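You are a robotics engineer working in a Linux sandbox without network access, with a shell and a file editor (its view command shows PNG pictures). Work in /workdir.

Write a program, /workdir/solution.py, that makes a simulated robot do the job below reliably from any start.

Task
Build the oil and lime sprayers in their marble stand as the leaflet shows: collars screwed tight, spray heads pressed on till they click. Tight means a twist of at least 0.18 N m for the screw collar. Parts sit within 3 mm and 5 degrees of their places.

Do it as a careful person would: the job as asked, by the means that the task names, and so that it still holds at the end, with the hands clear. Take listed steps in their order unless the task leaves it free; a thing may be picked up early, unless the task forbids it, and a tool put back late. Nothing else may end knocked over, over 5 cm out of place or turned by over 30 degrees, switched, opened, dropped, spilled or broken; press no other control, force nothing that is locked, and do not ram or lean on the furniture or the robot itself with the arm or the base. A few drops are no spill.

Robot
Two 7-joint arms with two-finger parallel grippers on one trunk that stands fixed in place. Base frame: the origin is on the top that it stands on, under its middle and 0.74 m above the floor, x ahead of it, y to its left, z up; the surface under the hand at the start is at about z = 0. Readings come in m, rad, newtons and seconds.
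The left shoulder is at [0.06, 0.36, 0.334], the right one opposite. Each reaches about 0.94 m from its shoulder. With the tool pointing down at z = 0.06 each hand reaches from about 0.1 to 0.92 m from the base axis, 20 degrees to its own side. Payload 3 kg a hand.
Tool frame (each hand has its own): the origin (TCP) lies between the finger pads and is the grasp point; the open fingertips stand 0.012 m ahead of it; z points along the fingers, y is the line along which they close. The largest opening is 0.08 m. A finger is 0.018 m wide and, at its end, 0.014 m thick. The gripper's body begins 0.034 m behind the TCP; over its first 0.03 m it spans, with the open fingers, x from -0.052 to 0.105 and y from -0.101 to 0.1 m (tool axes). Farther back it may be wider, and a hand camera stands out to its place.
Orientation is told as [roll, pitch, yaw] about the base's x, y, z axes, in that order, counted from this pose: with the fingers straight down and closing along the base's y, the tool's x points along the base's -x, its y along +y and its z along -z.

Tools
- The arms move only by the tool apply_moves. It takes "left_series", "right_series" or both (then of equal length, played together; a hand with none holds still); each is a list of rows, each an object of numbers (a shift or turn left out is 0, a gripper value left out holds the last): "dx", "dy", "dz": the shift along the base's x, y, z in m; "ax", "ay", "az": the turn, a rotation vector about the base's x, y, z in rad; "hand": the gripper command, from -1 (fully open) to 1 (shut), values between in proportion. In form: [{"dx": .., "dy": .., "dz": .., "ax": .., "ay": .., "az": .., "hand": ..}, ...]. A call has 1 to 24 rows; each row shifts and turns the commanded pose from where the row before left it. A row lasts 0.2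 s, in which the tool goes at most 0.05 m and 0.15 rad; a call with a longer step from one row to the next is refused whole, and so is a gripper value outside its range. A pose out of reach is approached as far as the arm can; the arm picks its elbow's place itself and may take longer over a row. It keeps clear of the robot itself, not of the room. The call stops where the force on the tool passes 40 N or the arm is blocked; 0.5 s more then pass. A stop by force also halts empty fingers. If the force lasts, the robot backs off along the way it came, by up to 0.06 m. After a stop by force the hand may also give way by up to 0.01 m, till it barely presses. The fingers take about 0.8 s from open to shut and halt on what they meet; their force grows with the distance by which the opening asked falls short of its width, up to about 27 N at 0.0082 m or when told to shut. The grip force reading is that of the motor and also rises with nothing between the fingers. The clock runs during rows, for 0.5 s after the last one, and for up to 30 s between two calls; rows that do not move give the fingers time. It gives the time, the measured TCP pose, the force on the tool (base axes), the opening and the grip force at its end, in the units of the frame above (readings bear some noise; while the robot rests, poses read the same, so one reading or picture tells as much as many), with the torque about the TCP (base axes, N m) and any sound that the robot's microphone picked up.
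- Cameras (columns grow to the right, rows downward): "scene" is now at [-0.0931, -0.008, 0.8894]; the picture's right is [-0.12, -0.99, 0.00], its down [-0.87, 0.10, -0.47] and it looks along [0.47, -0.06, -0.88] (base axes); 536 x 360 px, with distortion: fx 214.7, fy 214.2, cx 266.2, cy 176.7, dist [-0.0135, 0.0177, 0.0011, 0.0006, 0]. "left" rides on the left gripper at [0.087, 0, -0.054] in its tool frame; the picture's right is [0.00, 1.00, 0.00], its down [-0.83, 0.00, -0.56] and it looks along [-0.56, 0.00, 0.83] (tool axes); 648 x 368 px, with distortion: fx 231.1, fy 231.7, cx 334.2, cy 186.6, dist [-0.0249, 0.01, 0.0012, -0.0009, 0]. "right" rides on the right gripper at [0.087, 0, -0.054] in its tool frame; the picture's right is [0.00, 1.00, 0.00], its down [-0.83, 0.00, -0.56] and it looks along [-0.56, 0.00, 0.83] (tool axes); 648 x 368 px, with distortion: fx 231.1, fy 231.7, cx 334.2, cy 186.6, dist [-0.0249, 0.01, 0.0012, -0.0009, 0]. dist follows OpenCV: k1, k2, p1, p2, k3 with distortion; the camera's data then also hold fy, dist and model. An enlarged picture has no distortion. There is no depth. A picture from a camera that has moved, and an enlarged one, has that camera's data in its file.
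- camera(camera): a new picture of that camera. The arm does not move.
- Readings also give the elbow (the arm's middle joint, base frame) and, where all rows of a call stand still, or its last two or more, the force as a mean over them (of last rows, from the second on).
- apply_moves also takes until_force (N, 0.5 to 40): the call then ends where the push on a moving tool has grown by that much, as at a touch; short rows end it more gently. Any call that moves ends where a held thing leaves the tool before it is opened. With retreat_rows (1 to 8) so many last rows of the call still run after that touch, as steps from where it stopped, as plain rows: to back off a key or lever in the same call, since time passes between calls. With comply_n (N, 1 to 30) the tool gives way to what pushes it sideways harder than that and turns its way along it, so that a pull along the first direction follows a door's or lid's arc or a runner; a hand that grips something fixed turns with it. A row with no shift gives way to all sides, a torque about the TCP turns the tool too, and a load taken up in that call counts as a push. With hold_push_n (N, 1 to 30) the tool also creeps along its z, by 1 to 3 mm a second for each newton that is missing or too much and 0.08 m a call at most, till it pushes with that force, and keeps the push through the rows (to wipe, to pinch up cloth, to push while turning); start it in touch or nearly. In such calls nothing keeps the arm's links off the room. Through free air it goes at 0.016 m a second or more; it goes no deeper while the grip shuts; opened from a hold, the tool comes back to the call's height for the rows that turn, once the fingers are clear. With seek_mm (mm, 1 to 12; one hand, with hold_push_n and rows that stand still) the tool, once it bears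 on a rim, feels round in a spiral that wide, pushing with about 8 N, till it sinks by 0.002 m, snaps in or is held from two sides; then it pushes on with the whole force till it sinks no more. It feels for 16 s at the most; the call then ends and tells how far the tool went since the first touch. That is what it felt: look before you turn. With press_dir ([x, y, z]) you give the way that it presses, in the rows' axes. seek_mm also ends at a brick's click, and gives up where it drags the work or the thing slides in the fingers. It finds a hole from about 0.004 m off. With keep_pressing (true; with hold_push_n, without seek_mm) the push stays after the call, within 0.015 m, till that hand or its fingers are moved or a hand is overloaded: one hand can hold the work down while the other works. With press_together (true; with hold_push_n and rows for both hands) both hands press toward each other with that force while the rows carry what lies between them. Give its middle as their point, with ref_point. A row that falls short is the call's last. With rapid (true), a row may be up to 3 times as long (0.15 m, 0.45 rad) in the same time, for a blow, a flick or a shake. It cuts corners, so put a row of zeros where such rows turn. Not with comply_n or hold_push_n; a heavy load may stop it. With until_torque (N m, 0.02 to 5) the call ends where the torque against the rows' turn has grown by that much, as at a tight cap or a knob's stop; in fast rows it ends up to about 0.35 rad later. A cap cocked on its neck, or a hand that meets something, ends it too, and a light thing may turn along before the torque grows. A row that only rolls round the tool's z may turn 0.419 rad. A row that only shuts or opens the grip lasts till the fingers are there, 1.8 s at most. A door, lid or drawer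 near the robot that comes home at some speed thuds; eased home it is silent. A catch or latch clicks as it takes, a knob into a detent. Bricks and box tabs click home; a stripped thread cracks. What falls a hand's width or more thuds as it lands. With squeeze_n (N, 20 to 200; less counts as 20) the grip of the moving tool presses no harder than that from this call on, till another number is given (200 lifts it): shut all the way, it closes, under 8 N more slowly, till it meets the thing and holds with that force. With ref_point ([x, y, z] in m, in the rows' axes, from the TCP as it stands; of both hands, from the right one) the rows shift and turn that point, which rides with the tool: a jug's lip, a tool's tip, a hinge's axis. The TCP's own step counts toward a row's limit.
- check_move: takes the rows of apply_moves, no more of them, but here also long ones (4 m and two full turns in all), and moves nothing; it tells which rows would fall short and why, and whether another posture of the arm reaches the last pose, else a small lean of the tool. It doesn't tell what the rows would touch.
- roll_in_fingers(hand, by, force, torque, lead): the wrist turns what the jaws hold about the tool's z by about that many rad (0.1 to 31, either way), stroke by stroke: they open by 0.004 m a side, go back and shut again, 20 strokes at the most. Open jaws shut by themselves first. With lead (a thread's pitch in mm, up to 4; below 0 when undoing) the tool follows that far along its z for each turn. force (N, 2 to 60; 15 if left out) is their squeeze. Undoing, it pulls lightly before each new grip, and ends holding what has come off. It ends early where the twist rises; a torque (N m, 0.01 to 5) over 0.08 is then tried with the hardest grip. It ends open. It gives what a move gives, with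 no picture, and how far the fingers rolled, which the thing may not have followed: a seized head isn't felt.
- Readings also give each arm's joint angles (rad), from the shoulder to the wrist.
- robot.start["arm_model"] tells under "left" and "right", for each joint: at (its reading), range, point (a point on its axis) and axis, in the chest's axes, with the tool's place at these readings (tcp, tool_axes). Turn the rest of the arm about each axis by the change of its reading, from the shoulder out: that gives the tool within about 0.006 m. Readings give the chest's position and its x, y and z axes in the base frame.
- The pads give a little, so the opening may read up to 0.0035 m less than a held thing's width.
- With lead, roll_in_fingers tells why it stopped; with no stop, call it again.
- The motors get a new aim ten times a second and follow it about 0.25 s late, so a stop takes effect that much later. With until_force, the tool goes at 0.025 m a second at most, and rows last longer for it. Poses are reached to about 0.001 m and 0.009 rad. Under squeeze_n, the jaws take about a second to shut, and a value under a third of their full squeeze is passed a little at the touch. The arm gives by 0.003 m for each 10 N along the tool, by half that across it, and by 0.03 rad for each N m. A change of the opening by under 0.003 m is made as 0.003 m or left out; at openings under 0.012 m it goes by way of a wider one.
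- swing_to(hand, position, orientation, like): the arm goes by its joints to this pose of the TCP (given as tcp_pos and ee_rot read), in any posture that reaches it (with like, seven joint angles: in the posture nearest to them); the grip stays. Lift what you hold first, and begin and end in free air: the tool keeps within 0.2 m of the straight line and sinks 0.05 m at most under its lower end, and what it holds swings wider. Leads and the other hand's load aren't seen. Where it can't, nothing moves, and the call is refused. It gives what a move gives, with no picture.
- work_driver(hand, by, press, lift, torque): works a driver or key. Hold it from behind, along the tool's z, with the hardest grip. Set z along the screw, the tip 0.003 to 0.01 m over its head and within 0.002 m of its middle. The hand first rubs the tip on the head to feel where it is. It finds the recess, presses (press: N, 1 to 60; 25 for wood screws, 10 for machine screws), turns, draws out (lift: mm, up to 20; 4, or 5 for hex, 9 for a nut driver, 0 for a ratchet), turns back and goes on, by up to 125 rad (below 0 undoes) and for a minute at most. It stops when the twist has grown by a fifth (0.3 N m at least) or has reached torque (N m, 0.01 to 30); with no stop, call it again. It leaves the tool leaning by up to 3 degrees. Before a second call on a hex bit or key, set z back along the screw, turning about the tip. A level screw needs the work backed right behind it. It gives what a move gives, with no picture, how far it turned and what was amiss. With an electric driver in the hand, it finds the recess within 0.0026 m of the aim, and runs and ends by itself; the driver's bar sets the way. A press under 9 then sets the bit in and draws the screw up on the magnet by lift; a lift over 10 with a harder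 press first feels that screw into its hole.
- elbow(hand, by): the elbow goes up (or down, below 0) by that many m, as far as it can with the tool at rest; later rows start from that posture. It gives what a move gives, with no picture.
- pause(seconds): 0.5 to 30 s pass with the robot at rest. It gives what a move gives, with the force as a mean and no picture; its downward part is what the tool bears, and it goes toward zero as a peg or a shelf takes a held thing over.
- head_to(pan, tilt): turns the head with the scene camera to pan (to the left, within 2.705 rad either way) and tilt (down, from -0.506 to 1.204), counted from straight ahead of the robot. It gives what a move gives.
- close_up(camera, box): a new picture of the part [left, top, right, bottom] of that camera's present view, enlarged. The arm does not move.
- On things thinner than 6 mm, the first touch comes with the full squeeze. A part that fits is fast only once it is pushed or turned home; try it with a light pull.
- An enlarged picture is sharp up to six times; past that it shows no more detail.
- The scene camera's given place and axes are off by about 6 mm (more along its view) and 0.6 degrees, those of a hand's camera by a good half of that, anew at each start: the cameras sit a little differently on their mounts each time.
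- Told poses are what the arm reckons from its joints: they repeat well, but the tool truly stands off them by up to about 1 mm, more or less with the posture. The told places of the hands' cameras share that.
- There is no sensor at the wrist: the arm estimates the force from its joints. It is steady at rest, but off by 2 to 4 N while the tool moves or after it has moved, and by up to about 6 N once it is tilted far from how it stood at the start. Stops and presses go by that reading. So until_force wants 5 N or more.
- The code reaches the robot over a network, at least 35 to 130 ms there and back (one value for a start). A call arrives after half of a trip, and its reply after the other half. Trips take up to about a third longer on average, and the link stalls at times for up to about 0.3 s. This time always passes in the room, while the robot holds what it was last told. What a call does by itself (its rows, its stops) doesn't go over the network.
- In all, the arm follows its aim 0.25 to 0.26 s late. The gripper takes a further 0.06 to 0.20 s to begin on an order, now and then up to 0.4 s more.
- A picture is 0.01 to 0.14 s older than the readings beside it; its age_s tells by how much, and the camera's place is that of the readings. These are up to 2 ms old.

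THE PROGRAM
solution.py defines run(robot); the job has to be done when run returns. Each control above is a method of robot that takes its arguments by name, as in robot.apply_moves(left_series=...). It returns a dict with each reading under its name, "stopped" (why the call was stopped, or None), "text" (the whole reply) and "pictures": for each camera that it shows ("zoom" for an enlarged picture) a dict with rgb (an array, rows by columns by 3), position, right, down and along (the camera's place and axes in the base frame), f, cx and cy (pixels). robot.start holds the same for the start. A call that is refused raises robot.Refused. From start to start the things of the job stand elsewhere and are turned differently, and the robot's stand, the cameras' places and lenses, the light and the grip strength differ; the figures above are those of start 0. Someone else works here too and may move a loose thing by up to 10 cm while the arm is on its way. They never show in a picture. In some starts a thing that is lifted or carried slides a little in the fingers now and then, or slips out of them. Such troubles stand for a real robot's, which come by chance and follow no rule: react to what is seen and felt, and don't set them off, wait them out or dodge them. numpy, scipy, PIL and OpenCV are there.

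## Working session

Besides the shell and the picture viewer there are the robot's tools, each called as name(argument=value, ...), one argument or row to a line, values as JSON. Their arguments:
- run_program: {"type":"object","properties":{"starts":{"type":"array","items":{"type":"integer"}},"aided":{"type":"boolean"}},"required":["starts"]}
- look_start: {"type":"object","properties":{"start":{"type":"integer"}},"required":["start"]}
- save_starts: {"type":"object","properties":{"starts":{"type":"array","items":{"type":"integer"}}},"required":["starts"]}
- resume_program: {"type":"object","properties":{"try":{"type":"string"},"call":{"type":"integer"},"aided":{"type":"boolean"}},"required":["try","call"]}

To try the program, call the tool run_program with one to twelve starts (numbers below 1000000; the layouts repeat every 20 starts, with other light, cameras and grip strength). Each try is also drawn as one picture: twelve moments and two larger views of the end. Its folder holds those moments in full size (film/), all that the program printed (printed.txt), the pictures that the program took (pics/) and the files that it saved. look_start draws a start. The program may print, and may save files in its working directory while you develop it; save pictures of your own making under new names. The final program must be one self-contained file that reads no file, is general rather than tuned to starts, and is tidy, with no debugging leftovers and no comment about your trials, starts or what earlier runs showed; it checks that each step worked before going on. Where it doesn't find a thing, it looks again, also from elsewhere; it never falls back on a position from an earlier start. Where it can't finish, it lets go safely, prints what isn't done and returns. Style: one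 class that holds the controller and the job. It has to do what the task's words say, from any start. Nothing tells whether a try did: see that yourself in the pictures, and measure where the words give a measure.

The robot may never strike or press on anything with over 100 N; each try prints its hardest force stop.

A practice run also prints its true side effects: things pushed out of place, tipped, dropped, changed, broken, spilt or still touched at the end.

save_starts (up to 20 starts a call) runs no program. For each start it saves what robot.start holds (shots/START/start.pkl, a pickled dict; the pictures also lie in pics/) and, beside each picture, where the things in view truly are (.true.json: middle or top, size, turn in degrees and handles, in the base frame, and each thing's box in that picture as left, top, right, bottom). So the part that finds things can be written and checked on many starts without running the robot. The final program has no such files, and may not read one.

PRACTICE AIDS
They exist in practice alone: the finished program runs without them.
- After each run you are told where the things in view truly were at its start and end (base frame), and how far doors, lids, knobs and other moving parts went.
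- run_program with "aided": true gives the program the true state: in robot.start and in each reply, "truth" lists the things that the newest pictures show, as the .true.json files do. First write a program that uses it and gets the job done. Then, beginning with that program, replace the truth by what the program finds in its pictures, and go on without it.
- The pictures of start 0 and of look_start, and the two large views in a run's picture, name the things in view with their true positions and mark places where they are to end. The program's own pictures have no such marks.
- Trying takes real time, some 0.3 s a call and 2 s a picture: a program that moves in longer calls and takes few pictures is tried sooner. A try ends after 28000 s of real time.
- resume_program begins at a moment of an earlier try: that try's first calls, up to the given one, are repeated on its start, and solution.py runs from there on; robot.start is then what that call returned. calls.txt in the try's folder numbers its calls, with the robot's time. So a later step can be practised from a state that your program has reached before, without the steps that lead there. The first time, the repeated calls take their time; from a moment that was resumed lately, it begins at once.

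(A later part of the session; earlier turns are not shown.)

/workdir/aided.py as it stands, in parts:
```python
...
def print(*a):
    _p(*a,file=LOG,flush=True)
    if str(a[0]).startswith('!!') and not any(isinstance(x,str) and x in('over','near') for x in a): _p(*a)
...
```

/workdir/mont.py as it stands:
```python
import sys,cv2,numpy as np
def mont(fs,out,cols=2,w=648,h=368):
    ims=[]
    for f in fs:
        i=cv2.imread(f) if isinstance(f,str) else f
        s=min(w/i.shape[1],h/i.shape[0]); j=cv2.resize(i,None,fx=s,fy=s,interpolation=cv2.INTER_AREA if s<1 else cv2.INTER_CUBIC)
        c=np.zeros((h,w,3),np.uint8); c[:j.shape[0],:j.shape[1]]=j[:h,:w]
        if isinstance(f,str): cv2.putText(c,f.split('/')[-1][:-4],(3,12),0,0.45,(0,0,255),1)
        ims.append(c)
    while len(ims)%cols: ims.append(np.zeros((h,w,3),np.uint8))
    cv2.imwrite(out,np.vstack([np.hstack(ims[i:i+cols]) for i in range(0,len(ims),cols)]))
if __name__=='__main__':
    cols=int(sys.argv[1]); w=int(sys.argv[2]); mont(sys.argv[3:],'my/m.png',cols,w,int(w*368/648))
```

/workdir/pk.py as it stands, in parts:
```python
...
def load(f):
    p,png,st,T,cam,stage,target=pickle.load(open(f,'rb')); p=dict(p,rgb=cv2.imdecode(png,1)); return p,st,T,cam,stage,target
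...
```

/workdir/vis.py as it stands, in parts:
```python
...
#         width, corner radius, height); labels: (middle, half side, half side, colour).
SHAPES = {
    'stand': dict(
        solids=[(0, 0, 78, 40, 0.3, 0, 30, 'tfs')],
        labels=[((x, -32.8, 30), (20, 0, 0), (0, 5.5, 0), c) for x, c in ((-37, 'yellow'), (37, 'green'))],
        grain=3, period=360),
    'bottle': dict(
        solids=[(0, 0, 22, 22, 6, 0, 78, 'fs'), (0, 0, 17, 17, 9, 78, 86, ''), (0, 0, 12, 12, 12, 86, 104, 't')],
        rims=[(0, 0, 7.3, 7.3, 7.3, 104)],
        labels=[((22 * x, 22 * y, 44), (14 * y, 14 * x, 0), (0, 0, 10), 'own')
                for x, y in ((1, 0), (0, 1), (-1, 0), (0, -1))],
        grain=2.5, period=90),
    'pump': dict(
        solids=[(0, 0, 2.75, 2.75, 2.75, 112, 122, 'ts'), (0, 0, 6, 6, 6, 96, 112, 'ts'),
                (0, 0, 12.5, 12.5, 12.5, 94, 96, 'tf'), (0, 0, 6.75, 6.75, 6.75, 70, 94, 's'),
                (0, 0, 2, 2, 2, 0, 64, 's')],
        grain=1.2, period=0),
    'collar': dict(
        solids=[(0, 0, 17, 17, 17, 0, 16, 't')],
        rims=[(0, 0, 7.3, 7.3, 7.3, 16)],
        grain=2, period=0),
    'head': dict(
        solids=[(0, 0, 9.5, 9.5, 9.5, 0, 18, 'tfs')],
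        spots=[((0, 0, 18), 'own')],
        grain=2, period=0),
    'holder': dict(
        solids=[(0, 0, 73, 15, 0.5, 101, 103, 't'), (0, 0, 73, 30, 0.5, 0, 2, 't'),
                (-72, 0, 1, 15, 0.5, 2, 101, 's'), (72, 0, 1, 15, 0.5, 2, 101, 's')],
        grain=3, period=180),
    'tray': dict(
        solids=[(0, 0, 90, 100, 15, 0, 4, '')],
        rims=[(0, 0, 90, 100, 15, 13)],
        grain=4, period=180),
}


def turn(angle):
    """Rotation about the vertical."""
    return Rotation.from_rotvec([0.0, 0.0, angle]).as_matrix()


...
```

```bash
cd /workdir; cat aided.py; cat tv.py; cat pk.py
```

```text
import numpy as np, cv2, pickle
from scipy.spatial.transform import Rotation as Rot
np.set_printoptions(precision=4,suppress=True,linewidth=170)
DOWN=np.diag([-1.,1,-1]); SIDE={'left':1,'right':-1}
def rz(a): return Rot.from_rotvec([0,0,a]).as_matrix()
def wrap(a,p=2*np.pi): return (a+p/2)%p-p/2
KIND={'bottle':dict(h=0.104,grip=0.076,open=0.062,w=0.044,carry=0.245,seat=0.008),
      'pump':dict(h=0.122,grip=0.110,open=0.030,w=0.012,carry=0.275,seat=0.018),
      'collar':dict(h=0.016,grip=0.0145,open=0.046,w=0.033,carry=0.185,seat=0.110),
      'head':dict(h=0.018,grip=0.015,open=0.032,w=0.0185,carry=0.185,seat=0.1313)}
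LOG=open('log.txt','w'); _p=print
def print(*a):
    _p(*a,file=LOG,flush=True)
    if str(a[0]).startswith('!!') and not any(isinstance(x,str) and x in('over','near') for x in a): _p(*a)
class Job:
    def __init__(s,robot):
        s.robot=robot; s.now=dict(robot.start); s.active=None; s.n=0; s.T={}; s.home={}
        s.note(robot.start['truth'])
    def note(s,truth):
        for t in truth:
            n=t['name']
            if n in('spray pump','screw collar'):
                prev=[k for k in s.T if k.startswith(n)]
                if len(prev)<2 and all(np.linalg.norm(np.subtract(s.T[k]['centre'],t['centre']))>0.03 for k in prev): n+=str(len(prev))
                else:
                    def where(k):
                        if k==getattr(s,'held',None): K=KIND[s.kind]; return s.pos(s.active)+[0,0,K['h']/2-K['grip']]
                        return np.array(s.T[k]['centre'])
                    n=min(prev,key=lambda k:np.linalg.norm(where(k)-t['centre']))
            if n in s.T and n!=getattr(s,'held',None) and 'fresh' not in s.T[n]:
                d=np.subtract(t['centre'],s.T[n]['centre'])
                if np.linalg.norm(d)>0.0035 or abs(wrap(t.get('yaw',0)-s.T[n].get('yaw',0),360))>6 and 'collar' not in n: print('!! MOVED',s.now['clock'],s.stage,n,s.T[n]['centre'],d,s.T[n].get('yaw'),t.get('yaw'),t.get('tilt'))
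            s.T[n]=t
    def call(s,name,**k):
        r=getattr(s.robot,name)(**k); s.now.update(r)
        x=[l for l in r['text'].split('\n') if not l.startswith(('left','right','chest','head pan','clock','stops so'))]
        if x and name not in('close_up','camera','check_move') and not(len(x)==1 and 'as much as was asked' in x[0]): print('  msg',s.now['clock'],s.stage,x)
        return r
    def pos(s,h): return np.array(s.now[h+'_tcp_pos'])
    def rot(s,h): return Rot.from_euler('xyz',s.now[h+'_ee_rot']).as_matrix()@DOWN
    def bearing(s,h,p): return np.arctan2(p[1]-0.36*SIDE[h],p[0]-0.06)
    def yaw(s,h):
        g=s.bearing(h,s.pos(h))+SIDE[h]*s.now[h+'_joint angles'][6]
        return g+wrap(s.now[h+'_ee_rot'][2]-g)
    def wound(s,h,p,yaw):
        mid=s.bearing(h,p)-SIDE[h]*0.785
        return mid+wrap(yaw-mid), abs(wrap(yaw-mid))
    def rows(s,h,p,yaw,step):
        p0=s.pos(h); y0=s.yaw(h); tilt=Rot.from_matrix(rz(-y0)@s.rot(h)@DOWN).as_rotvec()
        n=max(np.linalg.norm(p-p0)/step,abs(yaw-y0)/0.135,np.linalg.norm(tilt)/0.05)
        w=np.ones(max(1,int(np.ceil(n)))) if n<=2 else np.r_[0.3,0.7,np.ones(int(np.ceil(n-2))),0.7,0.3]
        t=np.r_[0,np.cumsum(w)/w.sum()]
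        R=[Rot.from_rotvec([0,0,y0+(yaw-y0)*a])*Rot.from_rotvec(tilt*(1-a)) for a in t]
        return [dict(zip(('dx','dy','dz','ax','ay','az'),map(float,np.r_[(p-p0)*(t[i+1]-t[i]),(R[i+1]*R[i].inv()).as_rotvec()]))) for i in range(len(w))]
    def move(s,h,p,yaw,width=None,step=0.04,**k):
        p=np.array(p,float); rows=s.rows(h,p,yaw,step)
        if width is not None: rows[0]['hand']=1-width/0.04
        for i in range(0,len(rows),24):
            r=s.call('apply_moves',**{h+'_series':rows[i:i+24]},**k)
            if r['stopped']: return False
        if np.linalg.norm(s.pos(h)-p)>0.004: print('!! SHORT',s.stage,h,p,s.pos(h),s.now[h+'_joint angles'])
        return True
    def settle(s,h,p,yaw):
        for _ in range(3):
            if np.linalg.norm(s.pos(h)-p)<0.0005: break
            s.move(h,p,yaw,step=0.02)
    def shift(s,h,dz,step,**k):
        n=min(24,int(np.ceil(abs(dz)/step))); return s.call('apply_moves',**{h+'_series':[{'dz':dz/n}]*n},**k)
    def jaws(s,h,w): s.call('apply_moves',**{h+'_series':[{'hand':1-w/0.04}]})
    def park(s,h):
        p=s.pos(h)
        if p[2]<0.3: s.move(h,[p[0],p[1],0.33 if p[0]>0.43 else max(p[2],0.22)],s.yaw(h))
        s.move(h,[0.48,0.44*SIDE[h],0.52],0)
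    def use(s,h):
        if s.active not in(None,h): s.park(s.active)
        s.active=h
    def look(s,cam,name,pt=None,rad=None):
        if pt is None: r=s.call('camera',camera=cam); pic=r['pictures'][cam]
        else:
            if cam=='scene': p=s.robot.start['pictures']['scene']; c=p['position']; A=np.c_[p['right'],p['down'],p['along']]
            else: p=s.robot.start['pictures'][cam]; R=s.rot(cam); c=s.pos(cam)+R@[0.087,0,-0.053]; A=R@np.array([[0,-0.827,-0.562],[1,0,0],[0,-0.562,0.827]])
            v=(np.array(pt)-c)@A; H,W=p['rgb'].shape[:2]; hh=min(H/2,p['f']*rad/v[2]); ww=hh*W/H
            u=np.clip(p['cx']+p['f']*v[0]/v[2],ww,W-ww); w=np.clip(p['cy']+p['f']*v[1]/v[2],hh,H-hh)
            r=s.call('close_up',camera=cam,box=[int(u-ww),int(w-hh),int(u+ww),int(w+hh)]); pic=r['pictures']['zoom']
        s.note(r['truth']); s.n+=1
        st={k:v for k,v in s.now.items() if k not in('pictures','text','truth','arm_model')}
        pickle.dump(({k:v for k,v in pic.items() if k!='rgb'},cv2.imencode('.png',pic['rgb'])[1],st,dict(s.T),cam,s.stage,getattr(s,'target',None)),open(f'v{s.n:03d}_{name}.pkl','wb'))
    def foot(s,n): t=s.T[n]; return np.array([*t['centre'][:2],t['foot_top_z'][0]]),np.radians(t['yaw'])
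    def pocket(s,i):
        p,a=s.foot('marble stand'); return p+rz(a)@[0.037*(2*i-1),0,0],a
    def obstacles(s,skip):
        o=[(0.06,0.36,0.075,1),(0.06,-0.36,0.075,1),(0.0,0,0.06,1)]
        for n,t in s.T.items():
            if n==skip: continue
            x,y=t['centre'][:2]
            if n=='pump holder':
                a=np.radians(t['yaw']); o+=[(x+d*np.cos(a),y+d*np.sin(a),0.02,0.107) for d in np.linspace(-0.06,0.06,9)]
            elif 'bottle' in n: o+=[(x,y,0.029,t['foot_top_z'][0]+0.088),(x,y,0.014,t['foot_top_z'][1])]
            elif 'spray' in n and 'leaflet' not in n or 'collar' in n: o.append((x,y,t['size'][0]/2,t['foot_top_z'][1]))
        return np.array(o)
    def clearance(s,p,yaw,w,o):
        d=[(0,y,0.024,0.034) for y in np.linspace(-0.08,0.08,9)]+[(0,y,0.033,0.06) for y in np.linspace(-0.07,0.07,7)]
        d+=[(-0.034,0,0.024,0.042),(0.092,0,0.022,0.047),(0.055,0,0.015,0.07),(0,0,0.05,0.1),(0,0.06,0.03,0.1),(0,-0.06,0.03,0.1)]
        d+=[(0,k*(w/2+e),r,z) for k in(-1,1) for e,r,z in((0.008,0.011,-0.012),(0.016,0.013,0.012))]
        d=np.array(d); xy=p[:2]+d[:,:2]@(rz(yaw)@DOWN)[:2,:2].T
        gap=np.linalg.norm(xy[:,None]-o[None,:,:2],axis=2)-d[:,2:3]-o[:,2]
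        return np.where(p[2]+d[:,3:4]<o[:,3]+0.004,gap,1).min()
    def choose(s,kind,name,i):
        K=KIND[kind]; p,a=s.foot(name); q,b=s.pocket(i); p=p+[0,0,K['grip']]; q=q+[0,0,K['seat']+K['grip']]
        def pen(h): 
            r=np.array([np.linalg.norm(x[:2]-[0.06,0.36*SIDE[h]]) for x in(p,q)])
            return 3*np.maximum(0,0.335-r).sum()+np.maximum(0,r-0.70).sum()+0.01*(h!=s.active)
        h=min(SIDE,key=pen); o=s.obstacles(name); best=[]
        grid=np.radians(np.arange(-180,180,10))
        picks=a+np.arange(4)*np.pi/2 if kind=='bottle' else a+grid
        for y in picks:
            y,off=s.wound(h,p,y); c1=s.clearance(p,y,K['open'],o)
            places={'bottle':b+np.arange(4)*np.pi/2,'head':[y+b-a]}.get(kind,b+np.arange(4)*np.pi/2)
            for z in places:
                z,off2=s.wound(h,q,z); c2=s.clearance(q,z,K['open'],o[np.linalg.norm(o[:,:2]-q[:2],axis=1)>0.02])
                cost=100*(max(0,0.015-c1)+max(0,0.015-c2))+10*(max(0,off-2.5)+max(0,off2-2.5))+0.1*abs(z-y)+0.1*abs(wrap(y-a-np.pi/2))*(3 if kind in('head','pump') else 1)
                if kind!='head': cost+=0.4*abs(np.cos(z-b))
                best.append((cost,y,z,c1,c2))
        s.use(h); tried={}
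        for c,y,z,c1,c2 in sorted(best):
            if y not in tried:
                p0=s.pos(h); rows=[dict(az=y-s.yaw(h),dx=p[0]-p0[0],dy=p[1]-p0[1],dz=p[2]+0.2-p0[2]),dict(dz=-0.2)]
                tried[y]=s.robot.check_move(**{h+'_series':[{k:float(v) for k,v in r.items()} for r in rows]})['text'].startswith('every')
            if tried[y]: break
        if c1<0.002: print('!! TIGHT',name,c1)
        print(s.now['clock'],name,h,'yaw %.2f %.2f clear %.3f %.3f'%(y,z,c1,c2))
        return h,y,z-b
    def inhand(s,h,name,tag):
        t=s.T[name]; d=rz(-s.yaw(h))@(np.array(t['centre'])-s.pos(h)); k=KIND[s.kind]; d[2]+=k['grip']-k['h']/2
        if np.abs(d).max()>0.002 or t['tilt']>1: print('!! INHAND',s.now['clock'],tag,name,d,'tilt',t['tilt'],'yaw',t['yaw'],'w',s.now[h+'_gripper_width'])
        return d
    def do(s,kind,name,i):
        K=KIND[kind]; s.kind=kind; s.stage='approach'; s.target=name; s.held=None
        s.look('scene','scene',[0.33,0,0.05],0.27)
        for attempt in range(4):
            h,y,rel=s.choose(kind,name,i); s.use(h); p,a=s.foot(name)
            if s.pos(h)[2]<0.2: s.shift(h,0.2-s.pos(h)[2],0.04)
            s.move(h,[p[0],p[1],max(0.2,p[2]+K['h']+0.09)],y,width=K['open']); s.look(h,'far_'+kind)
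            if np.linalg.norm(s.foot(name)[0]-p)>0.004: continue
            s.move(h,p+[0,0,K['h']+0.04],y); s.look(h,'near_'+kind,p+[0,0,K['h']-min(K['h']/2,0.04)],0.055 if kind in('bottle','pump') else 0.035)
            if np.linalg.norm(s.foot(name)[0]-p)<=0.004: break
            s.shift(h,0.2-s.pos(h)[2],0.04)
        s.stage='grasp'; s.settle(h,p+[0,0,K['h']+0.016],y)
        r=s.shift(h,K['grip']-K['h']-0.016,0.005,until_force=8)
        if r['stopped']: print('!! GRASP STOP',s.pos(h),p)
        s.look(h,'at_'+kind,s.pos(h)+[0,0,-0.02 if kind=='bottle' else 0],0.045 if kind=='bottle' else 0.025)
        s.jaws(h,0); s.held=name; s.stage='lift'
        s.shift(h,K['carry']-s.pos(h)[2],0.02)
        box={'bottle':(0.03,0.045),'pump':(0.035,0.055)}.get(kind,(0.003,0.022))
        def held(tag): s.look(h,'held_'+kind,s.pos(h)-[0,0,box[0]],box[1]); return s.inhand(h,name,tag)
        held('lifted'); s.stage='carry'
        for attempt in range(3):
            q,b=s.pocket(i); z=s.wound(h,q,b+rel)[0]
            s.move(h,[q[0],q[1],K['carry']],z,step=0.03); s.look(h,'stand_'+kind,(q+s.foot('marble stand')[0])/2+[0,0,0.05],0.085); d=held('over')
            if np.linalg.norm(s.pocket(i)[0]-q)<0.004: break
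        if s.now[h+'_gripper_width']<K['w']-0.004: print('!! LOST',name,s.T[name]); s.look(h,'lost'); s.park(h); s.look('scene','lost_scene',[0.33,0,0.05],0.27); print(s.T[name]); return False
        s.stage='insert'; gap={'bottle':0.028,'pump':0.10,'collar':0.04,'head':0.022}[kind]
        if kind in('collar','head'):
            s.move(h,q+[0,0,K['seat']+K['grip']+gap+0.008],z); s.look(h,'post_'+kind,q+[0,0,0.127],0.028)
            q=np.r_[min((t['centre'][:2] for n,t in s.T.items() if n.startswith('spray pump')),key=lambda c:np.linalg.norm(c-q[:2])),0]
        d=held('near'); d=np.where(np.abs(d)>0.0015,d,0)
        s.settle(h,q+[0,0,K['seat']+K['grip']+gap]-rz(z)@d,z)
        if kind=='pump': s.shift(h,-0.05,0.01,until_force=8); gap-=0.05
        r=s.shift(h,-gap-0.005,0.004,until_force=7)
        e=s.pos(h)[2]+d[2]-K['seat']-K['grip']
        if abs(e)>0.0015: print('!! SEAT',name,e)
        if kind=='collar':
            for _ in range(4):
                r=s.call('roll_in_fingers',hand=h,by=24,force=60,torque=0.3,lead=3)
                if 'torque asked' in r['text']: break
        if kind=='head':
            if e>0.004:
                r=s.call('apply_moves',**{h+'_series':[{}]*3},hold_push_n=24,seek_mm=3); print('seek',s.pos(h)-q,s.now[h+'_contact_force'])
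            if 'snap' not in r['text']: r=s.shift(h,-0.009,0.001,until_force=24)
            if 'snap' not in r['text']: print('!! NO SNAP')
        s.jaws(h,K['w']+0.012); s.held=None; s.T[name]=dict(s.T[name],centre=[q[0],q[1],K['seat']+K['h']/2-(0.009 if kind=='collar' else 0)],yaw=np.degrees(b),fresh=1); s.shift(h,0.19-s.pos(h)[2],0.03); s.look(h,'done_'+kind,q+[0,0,0.11],0.045)
        t=s.T[name]; print('   placed',t['centre'],t['yaw'],t['tilt'],t['foot_top_z'],'stand',s.pocket(i)[0],s.T['marble stand']['yaw'])
        return abs(t['foot_top_z'][0]-K['seat'])<0.012
    def run(s):
        s.stage='start'
        for h in SIDE: s.park(h)
        s.look('scene','scene0',[0.33,0,0.05],0.27)
        s.look('scene','sceneL',[0.33,0.15,0.05],0.15); s.look('scene','sceneR',[0.33,-0.17,0.05],0.15)
        for kind,names in(('bottle',['oil sprayer bottle','lime juice bottle']),('pump',['spray pump0','spray pump1']),('collar',['screw collar0','screw collar1']),('head',['yellow spray head','green spray head'])):
            for i,n in enumerate(names):
                if not s.do(kind,n,i): return
        s.park(s.active); s.look('scene','end',[0.33,0,0.05],0.27)
def run(robot):
    try: Job(robot).run()
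    except Exception as e:
        import traceback; traceback.print_exc(file=LOG); _p('EXC',repr(e)[:150])
import glob,sys,time,re,os,pickle,numpy as np,cv2
import vis,pk
from vis import *
from mont import mont
from lib0 import Rof
np.set_printoptions(precision=2,suppress=True,linewidth=170)
def kind_of(n):
    for k in('stand','bottle','holder','pump','collar','head','tray'):
        if k in n: return k,('yellow' if 'oil' in n or 'yellow' in n else 'green' if 'lime' in n or 'green' in n else None)
    return None,None
def true_thing(n,t):
    k,c=kind_of(n)
    return Vision.thing(k,[*t['centre'][:2],t['foot_top_z'][0]],np.radians(t['yaw']),c) if k and 'leaflet' not in n else None
def things(T): return {n:x for n,t in T.items() if (x:=true_thing(n,t))}
def fingers(st,h):
    w=st[h+'_gripper_width']*500; so=[]
    for s in(-1,1): so+=[(0,s*(w+7),11,8,1,-8,13,''),(0,s*(w+17),12,13,1,-45,-8,'')]
    return dict(kind='hand',p=np.array(st[h+'_tcp_pos']),R=Rof(st[h+'_ee_rot']),faces=Vision.faces(so))
def view(V,f):
    p,st,T,cam,stage,target=pk.load(f)
    if 'dist' in p and p['dist'] is not None and np.any(p['dist']):
        K=np.array([[p['f'],0,p['cx']],[0,p['fy'],p['cy']],[0,0,1]]); K2=K.copy(); K2[1,1]=p['f']
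        p['rgb']=cv2.undistort(p['rgb'],K,np.array(p['dist']),None,K2)
    v=V.make_view(cam,p,[fingers(st,cam)] if cam!='scene' else []); v['st']=st
    return v,things(T),target
def draw(V,v,ths,others=(),z=1,col=(0,0,255),img=None):
    im=cv2.resize(np.ascontiguousarray(v['rgb'][:,:,::-1]).astype(np.uint8),None,fx=z,fy=z,interpolation=cv2.INTER_CUBIC) if img is None else img
    for t in ths:
        _,px,_=V.outline(v,t,[*others,*v['blockers']])
        for u in px:
            if abs(u).max()<3000: cv2.circle(im,tuple(np.round(((u+0.5)*z-0.5)*8).astype(int)),4,col,-1,cv2.LINE_AA,3)
    return im
RUNS=sorted([d for d in glob.glob('runs/01[3489]_*') if os.path.exists(d+'/v001_scene0.pkl')],key=lambda d:int(d.split('start')[1]))
import pickle,cv2,numpy as np,glob,sys
def load(f):
    p,png,st,T,cam,stage,target=pickle.load(open(f,'rb')); p=dict(p,rgb=cv2.imdecode(png,1)); return p,st,T,cam,stage,target
def bgr(f): return np.ascontiguousarray(load(f)[0]['rgb'][:,:,::-1])
if __name__=='__main__':
    from mont import mont
    cols=int(sys.argv[1]); w=int(sys.argv[2]); ims=[]
    for f in sys.argv[3:]:
        i=bgr(f); cv2.putText(i,f.split('/')[-2][4:]+' '+f.split('/')[-1][:-4],(3,14),0,0.5,(0,0,255),1); ims.append(i)
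    mont(ims,'my/m.png',cols,w,int(w*372/648))
```

```bash
cd /workdir; cat t1.py; cat t2.py; cat t3.py; cat t4.py; ls runs; ls runs/020* | head; ls runs/020*/* | head -60
```

```text
from tv import *
V=Vision(); ims=[]
for d in RUNS:
    v,T,_=view(V,d+'/v001_scene0.pkl'); out=[]; line=d[5:]; t0=time.time()
    for kind,col,z in(('stand',None,0),('bottle','yellow',.004),('bottle','green',.004),('head','yellow',.004),('head','green',.004),('collar',None,.004),('holder',None,.004),('tray',None,0)):
        g=V.thing(kind,[0.31,0,z],0,col); c=V.candidates(v,g,(0.2,0.42),count=6)
        c=sorted([V.fit(t,[v],[.004,.004,0,0,0,.05 if V.shapes[kind]['period'] else 0]) for t in c],key=lambda t:-t['match'])
        tr=[t for t in T.values() if t['kind']==kind and t['colour']==col]
        ok=[min([np.linalg.norm(t['p']-u['p']) for u in tr]+[9])<0.03 for t in c]
        good=[t['match'] for t,o in zip(c,ok) if o]; bad=[t['match'] for t,o in zip(c,ok) if not o]
        line+=' %s %.2f/%.2f%s'%(kind[:3],max(good+[0]),max(bad+[0]),'' if ok and ok[0] else '!'); out+=c[:len(tr) or 1]
    print(line,'%.0fs'%(time.time()-t0),flush=True); ims.append(draw(V,v,out))
mont(ims[:6],'my/m.png',3,536,357)
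from tv import *
CAL=sorted(glob.glob('runs/02[01]_*'))
def calib(V,d,h,verbose=True):
    vs=[view(V,f) for f in sorted(glob.glob(f'{d}/*cal_{h}*'))]; T=vs[0][1]; vs=[v[0] for v in vs]
    others=[t for t in T.values() if t['kind'] not in('stand','tray')]; tr=T['marble stand']; V.mounts[h][:]=0
    per=[]
    for v in vs:
        c=V.candidates(v,tr,(0.012,0.012),0.06,others,1)[0]; per.append(V.fit(c,[v],[.004,.004,.004,0.02,0.02,.05],others))
    # mount from the single fits
    S=V.shapes['stand']['points'][::20]
    def res(x):
        t=V.thing('stand',[x[6],x[7],0],x[8]); P=S@t['R'].T+t['p']
        return np.r_[np.concatenate([(V.project(v,P,x[:6])-V.project(v,S@u['R'].T+u['p'])).ravel() for v,u in zip(vs,per)])*0.2,x[:3]/0.004,x[3:6]/0.008]
    x=least_squares(res,np.r_[np.zeros(6),tr['p'][:2],V.heading(tr)],loss='soft_l1',x_scale=0.01).x
    V.mounts[h]=x[:6].copy(); t=V.thing('stand',[x[6],x[7],0],x[8])
    t=V.fit(t,vs,[.003,.003,0,0,0,.03],others,mount_spread=[.002]*3+[.006]*3)
    if verbose:
        each=[V.fit(t,[v],[.003,.003,0.003,0,0,.03],others) for v in vs]
        print(d[9:],h,'m0',x[:3]*1e3,'mount',V.mounts[h][:3]*1e3,np.degrees(V.mounts[h][3:]),'err',(t['p']-tr['p'])[:2]*1e3,'%.1f'%np.degrees(wrap(V.heading(t)-V.heading(tr))),'match %.2f'%t['match'],'each max',np.abs([(e['p']-t['p'])*1e3 for e in each]).max(0))
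    return t,vs,others
if __name__=='__main__':
    V=Vision(); ims=[]; M={}
    for d in CAL:
        for h in('left','right'):
            t,vs,o=calib(V,d,h); ims.append(draw(V,vs[2 if h=='left' else 3],[t],o,z=1.3)); M[d,h]=V.mounts[h].copy()
    pickle.dump(M,open('mounts.pkl','wb'))
    mont(ims[:4],'my/m.png',2,842,484)
from tv import *
from t2 import calib,CAL
import collections
def resid(V,t,vs,others,reach,acc,key):
    for v in vs:
        P,px,n=V.outline(v,t,[*others,*v['blockers']]); k=V.inside(v,px); P,px,n=P[k],px[k],n[k]
        if not len(P): continue
        off,cl=V.edge_offsets(v,px,n,max(1.5,reach*V.scale(v,t['p']))); own=(P-t['p'])@t['R']*1e3
        for i in range(len(P)):
            g,dirs=key(own[i])
            if g is None: continue
            J=[((V.project(v,P[i]+t['R']@np.array(d)*1e-3)-px[i])@n[i]) for d in dirs]
            acc[g].append((off[i],cl[i],*J))
def report(acc):
    for g in sorted(acc,key=str):
        a=np.array(acc[g]); w=a[:,1]
        x=least_squares(lambda x:np.r_[(a[:,2:]@x-a[:,0])*w,x*0.3],np.zeros(a.shape[1]-2),loss='cauchy',f_scale=0.7).x
        r=a[:,2:]@x-a[:,0]; print(g,len(a),'d',x,'clar %.2f inl %.2f'%(w.mean(),(w*(abs(r)<1)).mean()))
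def standkey(p):
    x,y,z=p
    if abs(abs(x)-78)<.01 and z in(0,30) or abs(abs(x)-78)<.01 and abs(z-30)<.01: return ('end',round(z)),[(np.sign(x),0,0),(0,0,1)]
    if abs(abs(y)-40)<.01 and (abs(z)<.01 or abs(z-30)<.01): return ('side',round(z)),[(0,np.sign(y),0),(0,0,1)]
    if abs(z-30)<.3 and abs(x)<60 and abs(y)<39.5:
        L=vis.SHAPES['stand']['labels'][0]; c,u,w=L[0],L[1][0],L[2][1]
        if abs(abs(abs(x)-37)-u)<.01: return ('lab x',round(abs(x))),[(np.sign(x),0,0)]
        return ('lab y',round(y)),[(0,1,0)]
    return None,None
if __name__=='__main__':
    V=Vision(); acc=collections.defaultdict(list); M={}; ortho=[]
    for d in CAL:
        for h in('left','right'):
            t,vs,o=calib(V,d,h); M[d,h]=V.mounts[h].copy(); resid(V,t,vs[1:],o,0.0012,acc,standkey)
            for v in vs:
                e=(V.eye(v)[0]-t['p'])@t['R']
                if e[1]<-0.075:
                    X,Z=np.meshgrid(np.arange(-80,80,.2),np.arange(32,-2,-.2)); P=np.dstack([X,0*X-40,Z])*1e-3@t['R'].T+t['p']; ortho.append(V.pick(v['rgb'],V.project(v,P)))
    pickle.dump(M,open('mounts.pkl','wb')); report(acc)
    o=np.median(ortho,0); y=(np.minimum(o[...,0],o[...,1])-o[...,2])/o.max(2); m=y>0.38; m[:,400:]=0; r,c=np.nonzero(m); print('front label x',-80+c.min()*.2,-80+c.max()*.2,'z',32-r.max()*.2,32-r.min()*.2,len(ortho))
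from tv import *
from t2 import CAL
from t3 import resid,report
import collections
V=Vision(); M=pickle.load(open('mounts.pkl','rb')); ims=[]
def rotkey(kind):
    sp=vis.SHAPES[kind]; zs=[z for s in sp['solids'] for z in s[5:7]]+[r[5] for r in sp.get('rims',[])]
    def key(p):
        r=np.hypot(*p[:2]); rad=(p[0]/r,p[1]/r,0)
        if kind=='bottle' and p[2]<80:
            ax=int(abs(p[1])>abs(p[0])); L=sp['labels'][0]; hw=abs(L[1][1]); nrm=np.eye(3)[ax]*np.sign(p[ax]); lat=np.eye(3)[1-ax]*np.sign(p[1-ax])
            if abs(p[2])<.01: return ('foot',),[nrm,(0,0,1)]
            if abs(abs(p[1-ax])-hw)<.01: return ('lab side',),[lat,nrm]
            if abs(p[1-ax])<hw: return ('lab',round(p[2])),[(0,0,1),nrm]
            return ('side',),[rad]
        if min(abs(p[2]-z) for z in zs)<.005: return ('rim',round(r,1),round(p[2],1)),[rad,(0,0,1)]
        return ('side',round(r,1)),[rad]
    return key
for kind in sys.argv[1:]:
    acc=collections.defaultdict(list)
    for d in CAL:
        for h in('left','right'): V.mounts[h]=M[d,h]
        vs=[view(V,f) for f in sorted(glob.glob(d+'/*dim_*'))]; vs=[v for v in vs if kind in v[2]]; T,n=vs[0][1:]; vs=[v[0] for v in vs]
        tr=T[n]; others=[t for k,t in T.items() if k!=n and t['kind']!='tray']; sy=.05 if kind=='bottle' else 0
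        c=V.candidates(vs[0],tr,(.004,.004),0.05,others,1)[0]; t=V.fit(c,vs,[.002,.002,0,0,0,sy],others)
        each=[V.fit(t,[v],[.002,.002,0,0,0,sy],others) for v in vs]; free=V.fit(t,vs,[.002,.002,.002,0,0,sy],others)
        print(kind,d[9:],'err',(t['p']-tr['p'])[:2]*1e3,'m %.2f'%t['match'],'each(tool)',*[((e['p']-t['p'])@Rof(v['st'][v['camera']+'_ee_rot']))[:2]*1e3 for e,v in zip(each,vs)],'z %.2f'%((free['p']-t['p'])[2]*1e3))
        resid(V,t,vs,others,0.001,acc,rotkey(kind))
        if d in CAL[:2]: ims.append(draw(V,vs[len(ims)%2],[t],others,z=2)[:,300:-300])
    report(acc)
mont(ims,'my/m.png',4,430,460)
002_start0
003_start0
004_start0
005_start0
006_start0
007_start0
008_start0
009_start0
010_start0
011_start0
012_start0
013_start19
014_start1
014_start2
014_start3
014_start4
014_start5
014_start6
015_start4
016_start19
017_start19
018_start11
018_start12
018_start13
018_start15
018_start18
018_start7
018_start8
018_start9
019_start10
019_start14
019_start16
019_start17
020_start22
021_start24
021_start26
021_start30
021_start32
021_start39
calls.txt
film
film.png
pics
printed.txt
solution.py
v001_scene0.pkl
v002_sceneW.pkl
v003_tile.pkl
v004_tile.pkl
runs/020_start22/calls.txt
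runs/020_start22/film.png
runs/020_start22/printed.txt
runs/020_start22/solution.py
runs/020_start22/v001_scene0.pkl
runs/020_start22/v002_sceneW.pkl
runs/020_start22/v003_tile.pkl
runs/020_start22/v004_tile.pkl
runs/020_start22/v005_tile.pkl
runs/020_start22/v006_cal_left.pkl
runs/020_start22/v007_cal_left.pkl
runs/020_start22/v008_cal_left.pkl
runs/020_start22/v009_cal_left.pkl
runs/020_start22/v010_cal_left.pkl
runs/020_start22/v011_wide_left.pkl
runs/020_start22/v012_dim_left.pkl
runs/020_start22/v013_dim_left.pkl
runs/020_start22/v014_dim_left.pkl
runs/020_start22/v015_wide_left.pkl
runs/020_start22/v016_dim_left.pkl
runs/020_start22/v017_dim_left.pkl
runs/020_start22/v018_dim_left.pkl
runs/020_start22/v019_cal_right.pkl
runs/020_start22/v020_cal_right.pkl
runs/020_start22/v021_cal_right.pkl
runs/020_start22/v022_cal_right.pkl
runs/020_start22/v023_cal_right.pkl
runs/020_start22/v024_wide_right.pkl
runs/020_start22/v025_dim_right.pkl
runs/020_start22/v026_dim_right.pkl
runs/020_start22/v027_dim_right.pkl
runs/020_start22/v028_wide_right.pkl
runs/020_start22/v029_dim_right.pkl
runs/020_start22/v030_dim_right.pkl
runs/020_start22/v031_dim_right.pkl

runs/020_start22/film:
00_0s.png
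01_14s.png
02_19s.png
03_30s.png
04_45s.png
05_53s.png
06_66s.png
07_71s.png
08_83s.png
09_94s.png
10_102s.png
11_109s.png

runs/020_start22/pics:
000_left.json
000_left.png
000_right.json
000_right.png
000_scene.json
000_scene.png
006_zoom.json
006_zoom.png
007_zoom.json
```

```bash
cd /workdir; python3 pk.py 2 760 runs/021_start24/v001_scene0.pkl runs/021_start39/v002_sceneW.pkl runs/021_start26/v011_wide_left.pkl runs/021_start30/v024_wide_right.pkl; nproc; free -g
```

```text
2
               total        used        free      shared  buff/cache   available
Mem:               3           0           3           0           0           3
Swap:              0           0           0
```

View /workdir/my/m.png

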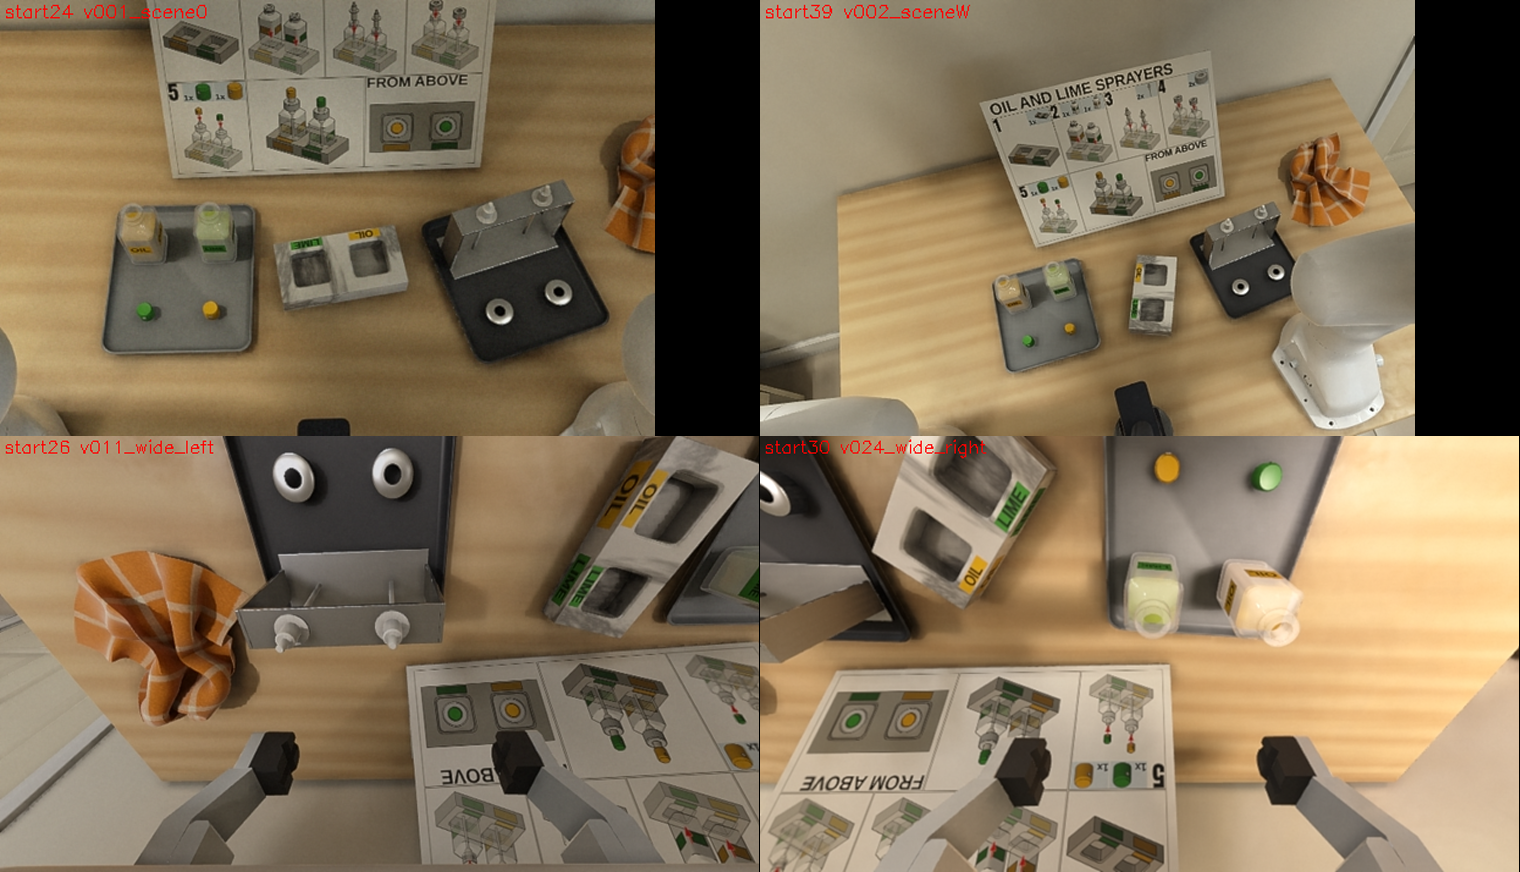

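```bash
cd /workdir; python3 - <<'E'
import re
s=open('vis.py').read()
a=s.index("SHAPES = {"); b=s.index("def turn")
s=s[:a]+'''SHAPES = {
    'stand': dict(
        solids=[(0, 0, 78, 40, 0.3, 0, 30, 'tfs')],
        labels=[((x, -32.9, 30), (20, 0, 0), (0, 5.2, 0), c) for x, c in ((-37, 'yellow'), (37, 'green'))],
        grain=3, period=360),
    'bottle': dict(
        solids=[(0, 0, 22, 22, 7, 1, 78, 'fs'), (0, 0, 17, 17, 9, 78, 86, ''), (0, 0, 12.2, 12.2, 12.2, 86, 104, 't')],
        rims=[(0, 0, 7.4, 7.4, 7.4, 104)],
        labels=[((22.3 * x, 22.3 * y, 46), (14 * y, 14 * x, 0), (0, 0, 10), 'own')
                for x, y in ((1, 0), (0, 1), (-1, 0), (0, -1))],
        grain=2.5, period=90),
    'pump': dict(
        solids=[(0, 0, 2.75, 2.75, 2.75, 112, 121.5, 'ts'), (0, 0, 6.4, 6.4, 6.4, 96, 111.8, 'ts'),
                (0, 0, 12.5, 12.5, 12.5, 94, 96, 'tf'), (0, 0, 6.75, 6.75, 6.75, 70, 94, 's'),
                (0, 0, 2.25, 2.25, 2.25, 0, 64, 's')],
        grain=1.2, period=0),
    'collar': dict(
        solids=[(0, 0, 16.7, 16.7, 16.7, 0, 15, 't')],
        rims=[(0, 0, 7, 7, 7, 16.2)],
        grain=2, period=0),
    'head': dict(
        solids=[(0, 0, 9.5, 9.5, 9.5, 0.5, 16.5, 'fs'), (0, 0, 8.5, 8.5, 8.5, 16.5, 18, 't')],
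        spots=[((0, 0, 18), 'own')],
        grain=2, period=0),
    'holder': dict(
        solids=[(0, 0, 73, 15, 0.5, 101, 103, 't'), (0, 0, 73, 30, 0.5, 0, 2, 't'),
                (-72, 0, 1, 15, 0.5, 2, 101, 's'), (72, 0, 1, 15, 0.5, 2, 101, 's')],
        grain=3, period=180),
    'tray': dict(
        solids=[(0, 0, 90, 100, 15, 0, 4, '')],
        rims=[(0, 0, 90, 100, 15, 13)],
        grain=4, period=180),
}


'''+s[b:]
open('vis.py','w').write(s)
E
python3 t3.py; python3 t4.py pump collar head bottle
python3 - <<'E'
import pk,glob
for d in sorted(glob.glob('runs/02[01]_*'))[:3]:
    T=pk.load(sorted(glob.glob(d+'/v0*.pkl'))[-1])[2]
    for n,t in T.items():
        if 'tray' in n or 'leaflet' in n or 'holder' in n: print(n,{k:v for k,v in t.items() if k not in('name','box')})
E
```

```text
start22 left m0 [ 1.37 -0.7  -4.85] mount [ 1.08 -0.82 -5.01] [-0.13  0.35  0.02] err [-0.04  0.49] -0.1 match 0.77 each max [0.1  0.13 0.23]
start22 right m0 [ 0.68 -2.92 -1.76] mount [ 1.01 -2.86 -1.81] [ 0.08 -0.26 -0.01] err [0.34 0.87] 0.1 match 0.78 each max [0.09 0.14 0.31]
start24 left m0 [-0.93 -2.74 -6.98] mount [-0.43 -2.83 -7.05] [-0.01 -0.44  0.28] err [-0.07 -0.28] 0.1 match 0.81 each max [0.15 0.2  0.16]
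start24 right m0 [1.32 4.12 6.66] mount [1.48 4.13 6.77] [-0.1  -0.26 -0.33] err [-0.3   0.65] 0.3 match 0.83 each max [0.04 0.16 0.46]
start26 left m0 [-2.33  1.25 -7.09] mount [-2.68  1.11 -7.28] [-0.21  0.14  0.39] err [ 0.14 -0.08] -0.2 match 0.81 each max [0.14 0.1  0.48]
start26 right m0 [ 1.17 -3.31 -7.56] mount [ 1.78 -3.07 -7.97] [-0.11  0.35 -0.37] err [-0.38  0.34] -0.1 match 0.78 each max [0.13 0.14 0.29]
start30 left m0 [-2.61  2.29 -0.92] mount [-3.24  2.6  -0.93] [ 0.16  0.26 -0.42] err [ 0.36 -0.15] 0.1 match 0.80 each max [0.2  0.15 0.43]
start30 right m0 [-0.71  0.94  0.69] mount [-0.36  0.85  0.64] [-0.48 -0.38  0.27] err [-0.34 -0.09] -0.1 match 0.78 each max [0.08 0.23 0.26]
start32 left m0 [ 0.17  0.88 -4.64] mount [ 0.65  0.49 -4.83] [-0.17 -0.3   0.57] err [ 0.69 -0.28] -0.5 match 0.78 each max [0.08 0.34 0.18]
start32 right m0 [0.05 2.27 1.28] mount [-0.55  2.36  1.08] [0.04 0.14 0.06] err [0.52 0.07] 0.4 match 0.75 each max [0.26 0.22 0.35]
start39 left m0 [ 0.84 -2.49 -2.81] mount [ 0.92 -2.58 -2.89] [-0.16  0.13 -0.39] err [-0.59  0.49] 0.2 match 0.77 each max [0.55 0.3  0.38]
start39 right m0 [-1.72 -0.45  5.93] mount [-1.78 -0.56  6.04] [ 0.04 -0.08  0.22] err [-0.4   0.32] 0.1 match 0.78 each max [0.19 0.17 0.46]
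('end', 0) 459 d [0.15 1.94] clar 0.96 inl 0.92
('end', 30) 3499 d [ 0.06 -0.19] clar 0.86 inl 0.79
('lab x', 17) 672 d [0.13] clar 0.93 inl 0.89
('lab x', 57) 672 d [0.09] clar 0.91 inl 0.87
('lab y', -28) 2784 d [-0.05] clar 0.85 inl 0.82
('lab y', -38) 2784 d [-0.03] clar 0.89 inl 0.77
('side', 0) 2466 d [-0.05 -0.07] clar 0.93 inl 0.82
('side', 30) 7037 d [-0.01 -0.18] clar 0.91 inl 0.84
front label x -63.0 -12.599999999999994 z 4.399999999999999 22.2 6
pump start22 err [ 0.03 -0.04] m 0.51 each(tool) [-0.31  0.  ] [-0.12  0.01] [-0.03 -0.12] z 0.12
pump start24 err [ 0.27 -0.18] m 0.45 each(tool) [-0.8  -0.01] [-0.61  0.07] [-0.85  0.09] z 0.85
pump start26 err [ 0.76 -0.59] m 0.56 each(tool) [-0.09  0.04] [-0.26 -0.06] [-0.11 -0.14] z 0.17
pump start30 err [ 0.47 -0.06] m 0.52 each(tool) [-0.35  0.01] [-0.19  0.04] [-0.46 -0.06] z 0.37
pump start32 err [-0.25 -0.  ] m 0.53 each(tool) [-0.2  -0.01] [-0.17  0.21] [-0.26 -0.04] z 0.29
pump start39 err [-0.17  0.03] m 0.45 each(tool) [ 0.05 -0.06] [-0.2   0.91] [0.01 0.1 ] z -0.21
('rim', np.float64(12.5), np.float64(94.0)) 942 d [-0.09  0.27] clar 0.76 inl 0.50
('rim', np.float64(12.5), np.float64(96.0)) 1364 d [-0.13  0.13] clar 0.83 inl 0.65
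('rim', np.float64(2.7), np.float64(121.5)) 360 d [ 0.02 -0.09] clar 0.48 inl 0.33
('rim', np.float64(6.4), np.float64(111.8)) 732 d [ 0.15 -0.61] clar 0.75 inl 0.57
('side', np.float64(2.2)) 292 d [0.03] clar 0.83 inl 0.74
('side', np.float64(2.3)) 195 d [0.01] clar 0.81 inl 0.69
('side', np.float64(2.7)) 319 d [0.06] clar 0.69 inl 0.58
('side', np.float64(2.8)) 77 d [0.05] clar 0.68 inl 0.44
('side', np.float64(6.4)) 684 d [0.09] clar 0.80 inl 0.60
('side', np.float64(6.7)) 10 d [0.1] clar 0.12 inl 0.10
('side', np.float64(6.8)) 3 d [0.] clar 0.00 inl 0.00
collar start22 err [0.18 0.48] m 0.89 each(tool) [0.17 0.06] [ 0.24 -0.09] [0.12 0.21] z -0.57
collar start24 err [0.17 0.24] m 0.93 each(tool) [ 0.03 -0.01] [0.09 0.12] [-0.11  0.18] z -0.13
collar start26 err [ 0.32 -0.44] m 0.91 each(tool) [ 0.04 -0.02] [0.14 0.07] [0.08 0.22] z -0.37
collar start30 err [ 0.65 -0.5 ] m 0.93 each(tool) [-0.09  0.07] [0.   0.05] [-0.1  -0.04] z 0.06
collar start32 err [ 0.04 -0.43] m 0.93 each(tool) [0.02 0.03] [0.01 0.1 ] [-0.12  0.08] z -0.03
collar start39 err [-0.67  0.1 ] m 0.87 each(tool) [ 0.08 -0.05] [0.07 0.07] [-0.15  0.43] z -0.39
('rim', np.float64(16.7), np.float64(15.0)) 1332 d [-0.09 -0.12] clar 0.99 inl 0.93
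('rim', np.float64(7.0), np.float64(16.2)) 558 d [ 0.04 -0.05] clar 0.99 inl 0.92
head start22 err [0.59 1.1 ] m 0.66 each(tool) [-0.15 -0.05] [0.11 0.47] [-0.17  0.12] z 0.46
head start24 err [-0.67  0.67] m 0.70 each(tool) [ 0.04 -0.07] [-0.36  0.12] [-0.15  0.04] z 0.57
head start26 err [-0.64 -0.02] m 0.69 each(tool) [ 0.2  -0.08] [-0.17 -0.15] [ 0.21 -0.03] z -0.06
head start30 err [ 0.12 -0.19] m 0.69 each(tool) [ 0.   -0.11] [-0.04  0.29] [-0.01  0.21] z 0.23
head start32 err [-0.06  0.16] m 0.69 each(tool) [-0.09  0.01] [-0.23 -0.05] [-0.02 -0.23] z 0.42
head start39 err [0.05 0.86] m 0.70 each(tool) [-0.01  0.06] [ 0.2  -0.11] [ 0.06 -0.05] z -0.21
('rim', np.float64(8.5), np.float64(18.0)) 684 d [-0.35  0.63] clar 0.92 inl 0.44
('rim', np.float64(9.5), np.float64(0.5)) 412 d [0.08 0.13] clar 0.87 inl 0.63
('side', np.float64(9.5)) 396 d [0.05] clar 0.90 inl 0.61
bottle start22 err [0.29 1.17] m 0.64 each(tool) [0.21 0.3 ] [0.39 0.21] [-0.04  0.37] z -0.44
bottle start24 err [-0.53  0.75] m 0.70 each(tool) [-0.28  0.05] [-0.36  0.1 ] [-0.26 -0.2 ] z 0.72
bottle start26 err [-0.55  0.03] m 0.72 each(tool) [ 0.09 -0.05] [-0.02  0.09] [-0.07  0.1 ] z -0.05
bottle start30 err [ 0.51 -0.24] m 0.74 each(tool) [-0.03  0.01] [-0.26  0.01] [-0.2 -0. ] z 0.31
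bottle start32 err [-0.03  0.37] m 0.70 each(tool) [-0.08  0.05] [-0.32 -0.22] [-0.08 -0.32] z 0.38
bottle start39 err [0.55 0.07] m 0.68 each(tool) [-0.21  0.06] [ 0.37 -0.06] [ 0.24 -0.07] z -0.39
('lab side',) 1059 d [-0.07 -0.06] clar 0.88 inl 0.76
('lab', 1) 463 d [0.35 0.06] clar 0.91 inl 0.84
('lab', 36) 713 d [0.23 0.02] clar 0.96 inl 0.87
('lab', 56) 724 d [-0.26  0.04] clar 0.94 inl 0.76
('rim', np.float64(12.2), np.float64(104.0)) 774 d [0.09 0.22] clar 0.64 inl 0.37
('rim', np.float64(7.4), np.float64(104.0)) 468 d [0.06 0.14] clar 0.70 inl 0.39
('side',) 1840 d [-0.17] clar 0.84 inl 0.71
grey tray {'centre': [0.318, 0.203, 0.007], 'size': [0.18, 0.2, 0.013], 'yaw': -81.0, 'tilt': 0, 'foot_top_z': [0.0, 0.013]}
sprayer leaflet {'centre': [0.577, -0.003, 0.133], 'size': [0.42, 0.193, 0.265], 'yaw': -93.0, 'tilt': 0, 'foot_top_z': [0.0, 0.265]}
pump holder {'centre': [0.364, -0.203, 0.056], 'size': [0.146, 0.06, 0.103], 'yaw': -92.0, 'tilt': 0, 'foot_top_z': [0.004, 0.107]}
black tray {'centre': [0.319, -0.202, 0.007], 'size': [0.18, 0.2, 0.013], 'yaw': -92.0, 'tilt': 0, 'foot_top_z': [0.0, 0.013]}
grey tray {'centre': [0.275, 0.175, 0.007], 'size': [0.18, 0.2, 0.013], 'yaw': -90.0, 'tilt': 0, 'foot_top_z': [0.0, 0.013]}
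sprayer leaflet {'centre': [0.521, -0.009, 0.133], 'size': [0.42, 0.193, 0.265], 'yaw': -89.0, 'tilt': 0, 'foot_top_z': [0.0, 0.265]}
pump holder {'centre': [0.314, -0.229, 0.056], 'size': [0.146, 0.06, 0.103], 'yaw': -73.0, 'tilt': 0, 'foot_top_z': [0.004, 0.107]}
black tray {'centre': [0.271, -0.243, 0.007], 'size': [0.18, 0.2, 0.013], 'yaw': -73.0, 'tilt': 0, 'foot_top_z': [0.0, 0.013]}
grey tray {'centre': [0.325, 0.275, 0.007], 'size': [0.18, 0.2, 0.013], 'yaw': -90.0, 'tilt': 0, 'foot_top_z': [0.0, 0.013]}
sprayer leaflet {'centre': [0.563, 0.118, 0.133], 'size': [0.42, 0.193, 0.265], 'yaw': -86.0, 'tilt': 0, 'foot_top_z': [0.0, 0.265]}
pump holder {'centre': [0.372, -0.152, 0.056], 'size': [0.146, 0.06, 0.103], 'yaw': -89.0, 'tilt': 0, 'foot_top_z': [0.004, 0.107]}
black tray {'centre': [0.327, -0.153, 0.007], 'size': [0.18, 0.2, 0.013], 'yaw': -89.0, 'tilt': 0, 'foot_top_z': [0.0, 0.013]}
```

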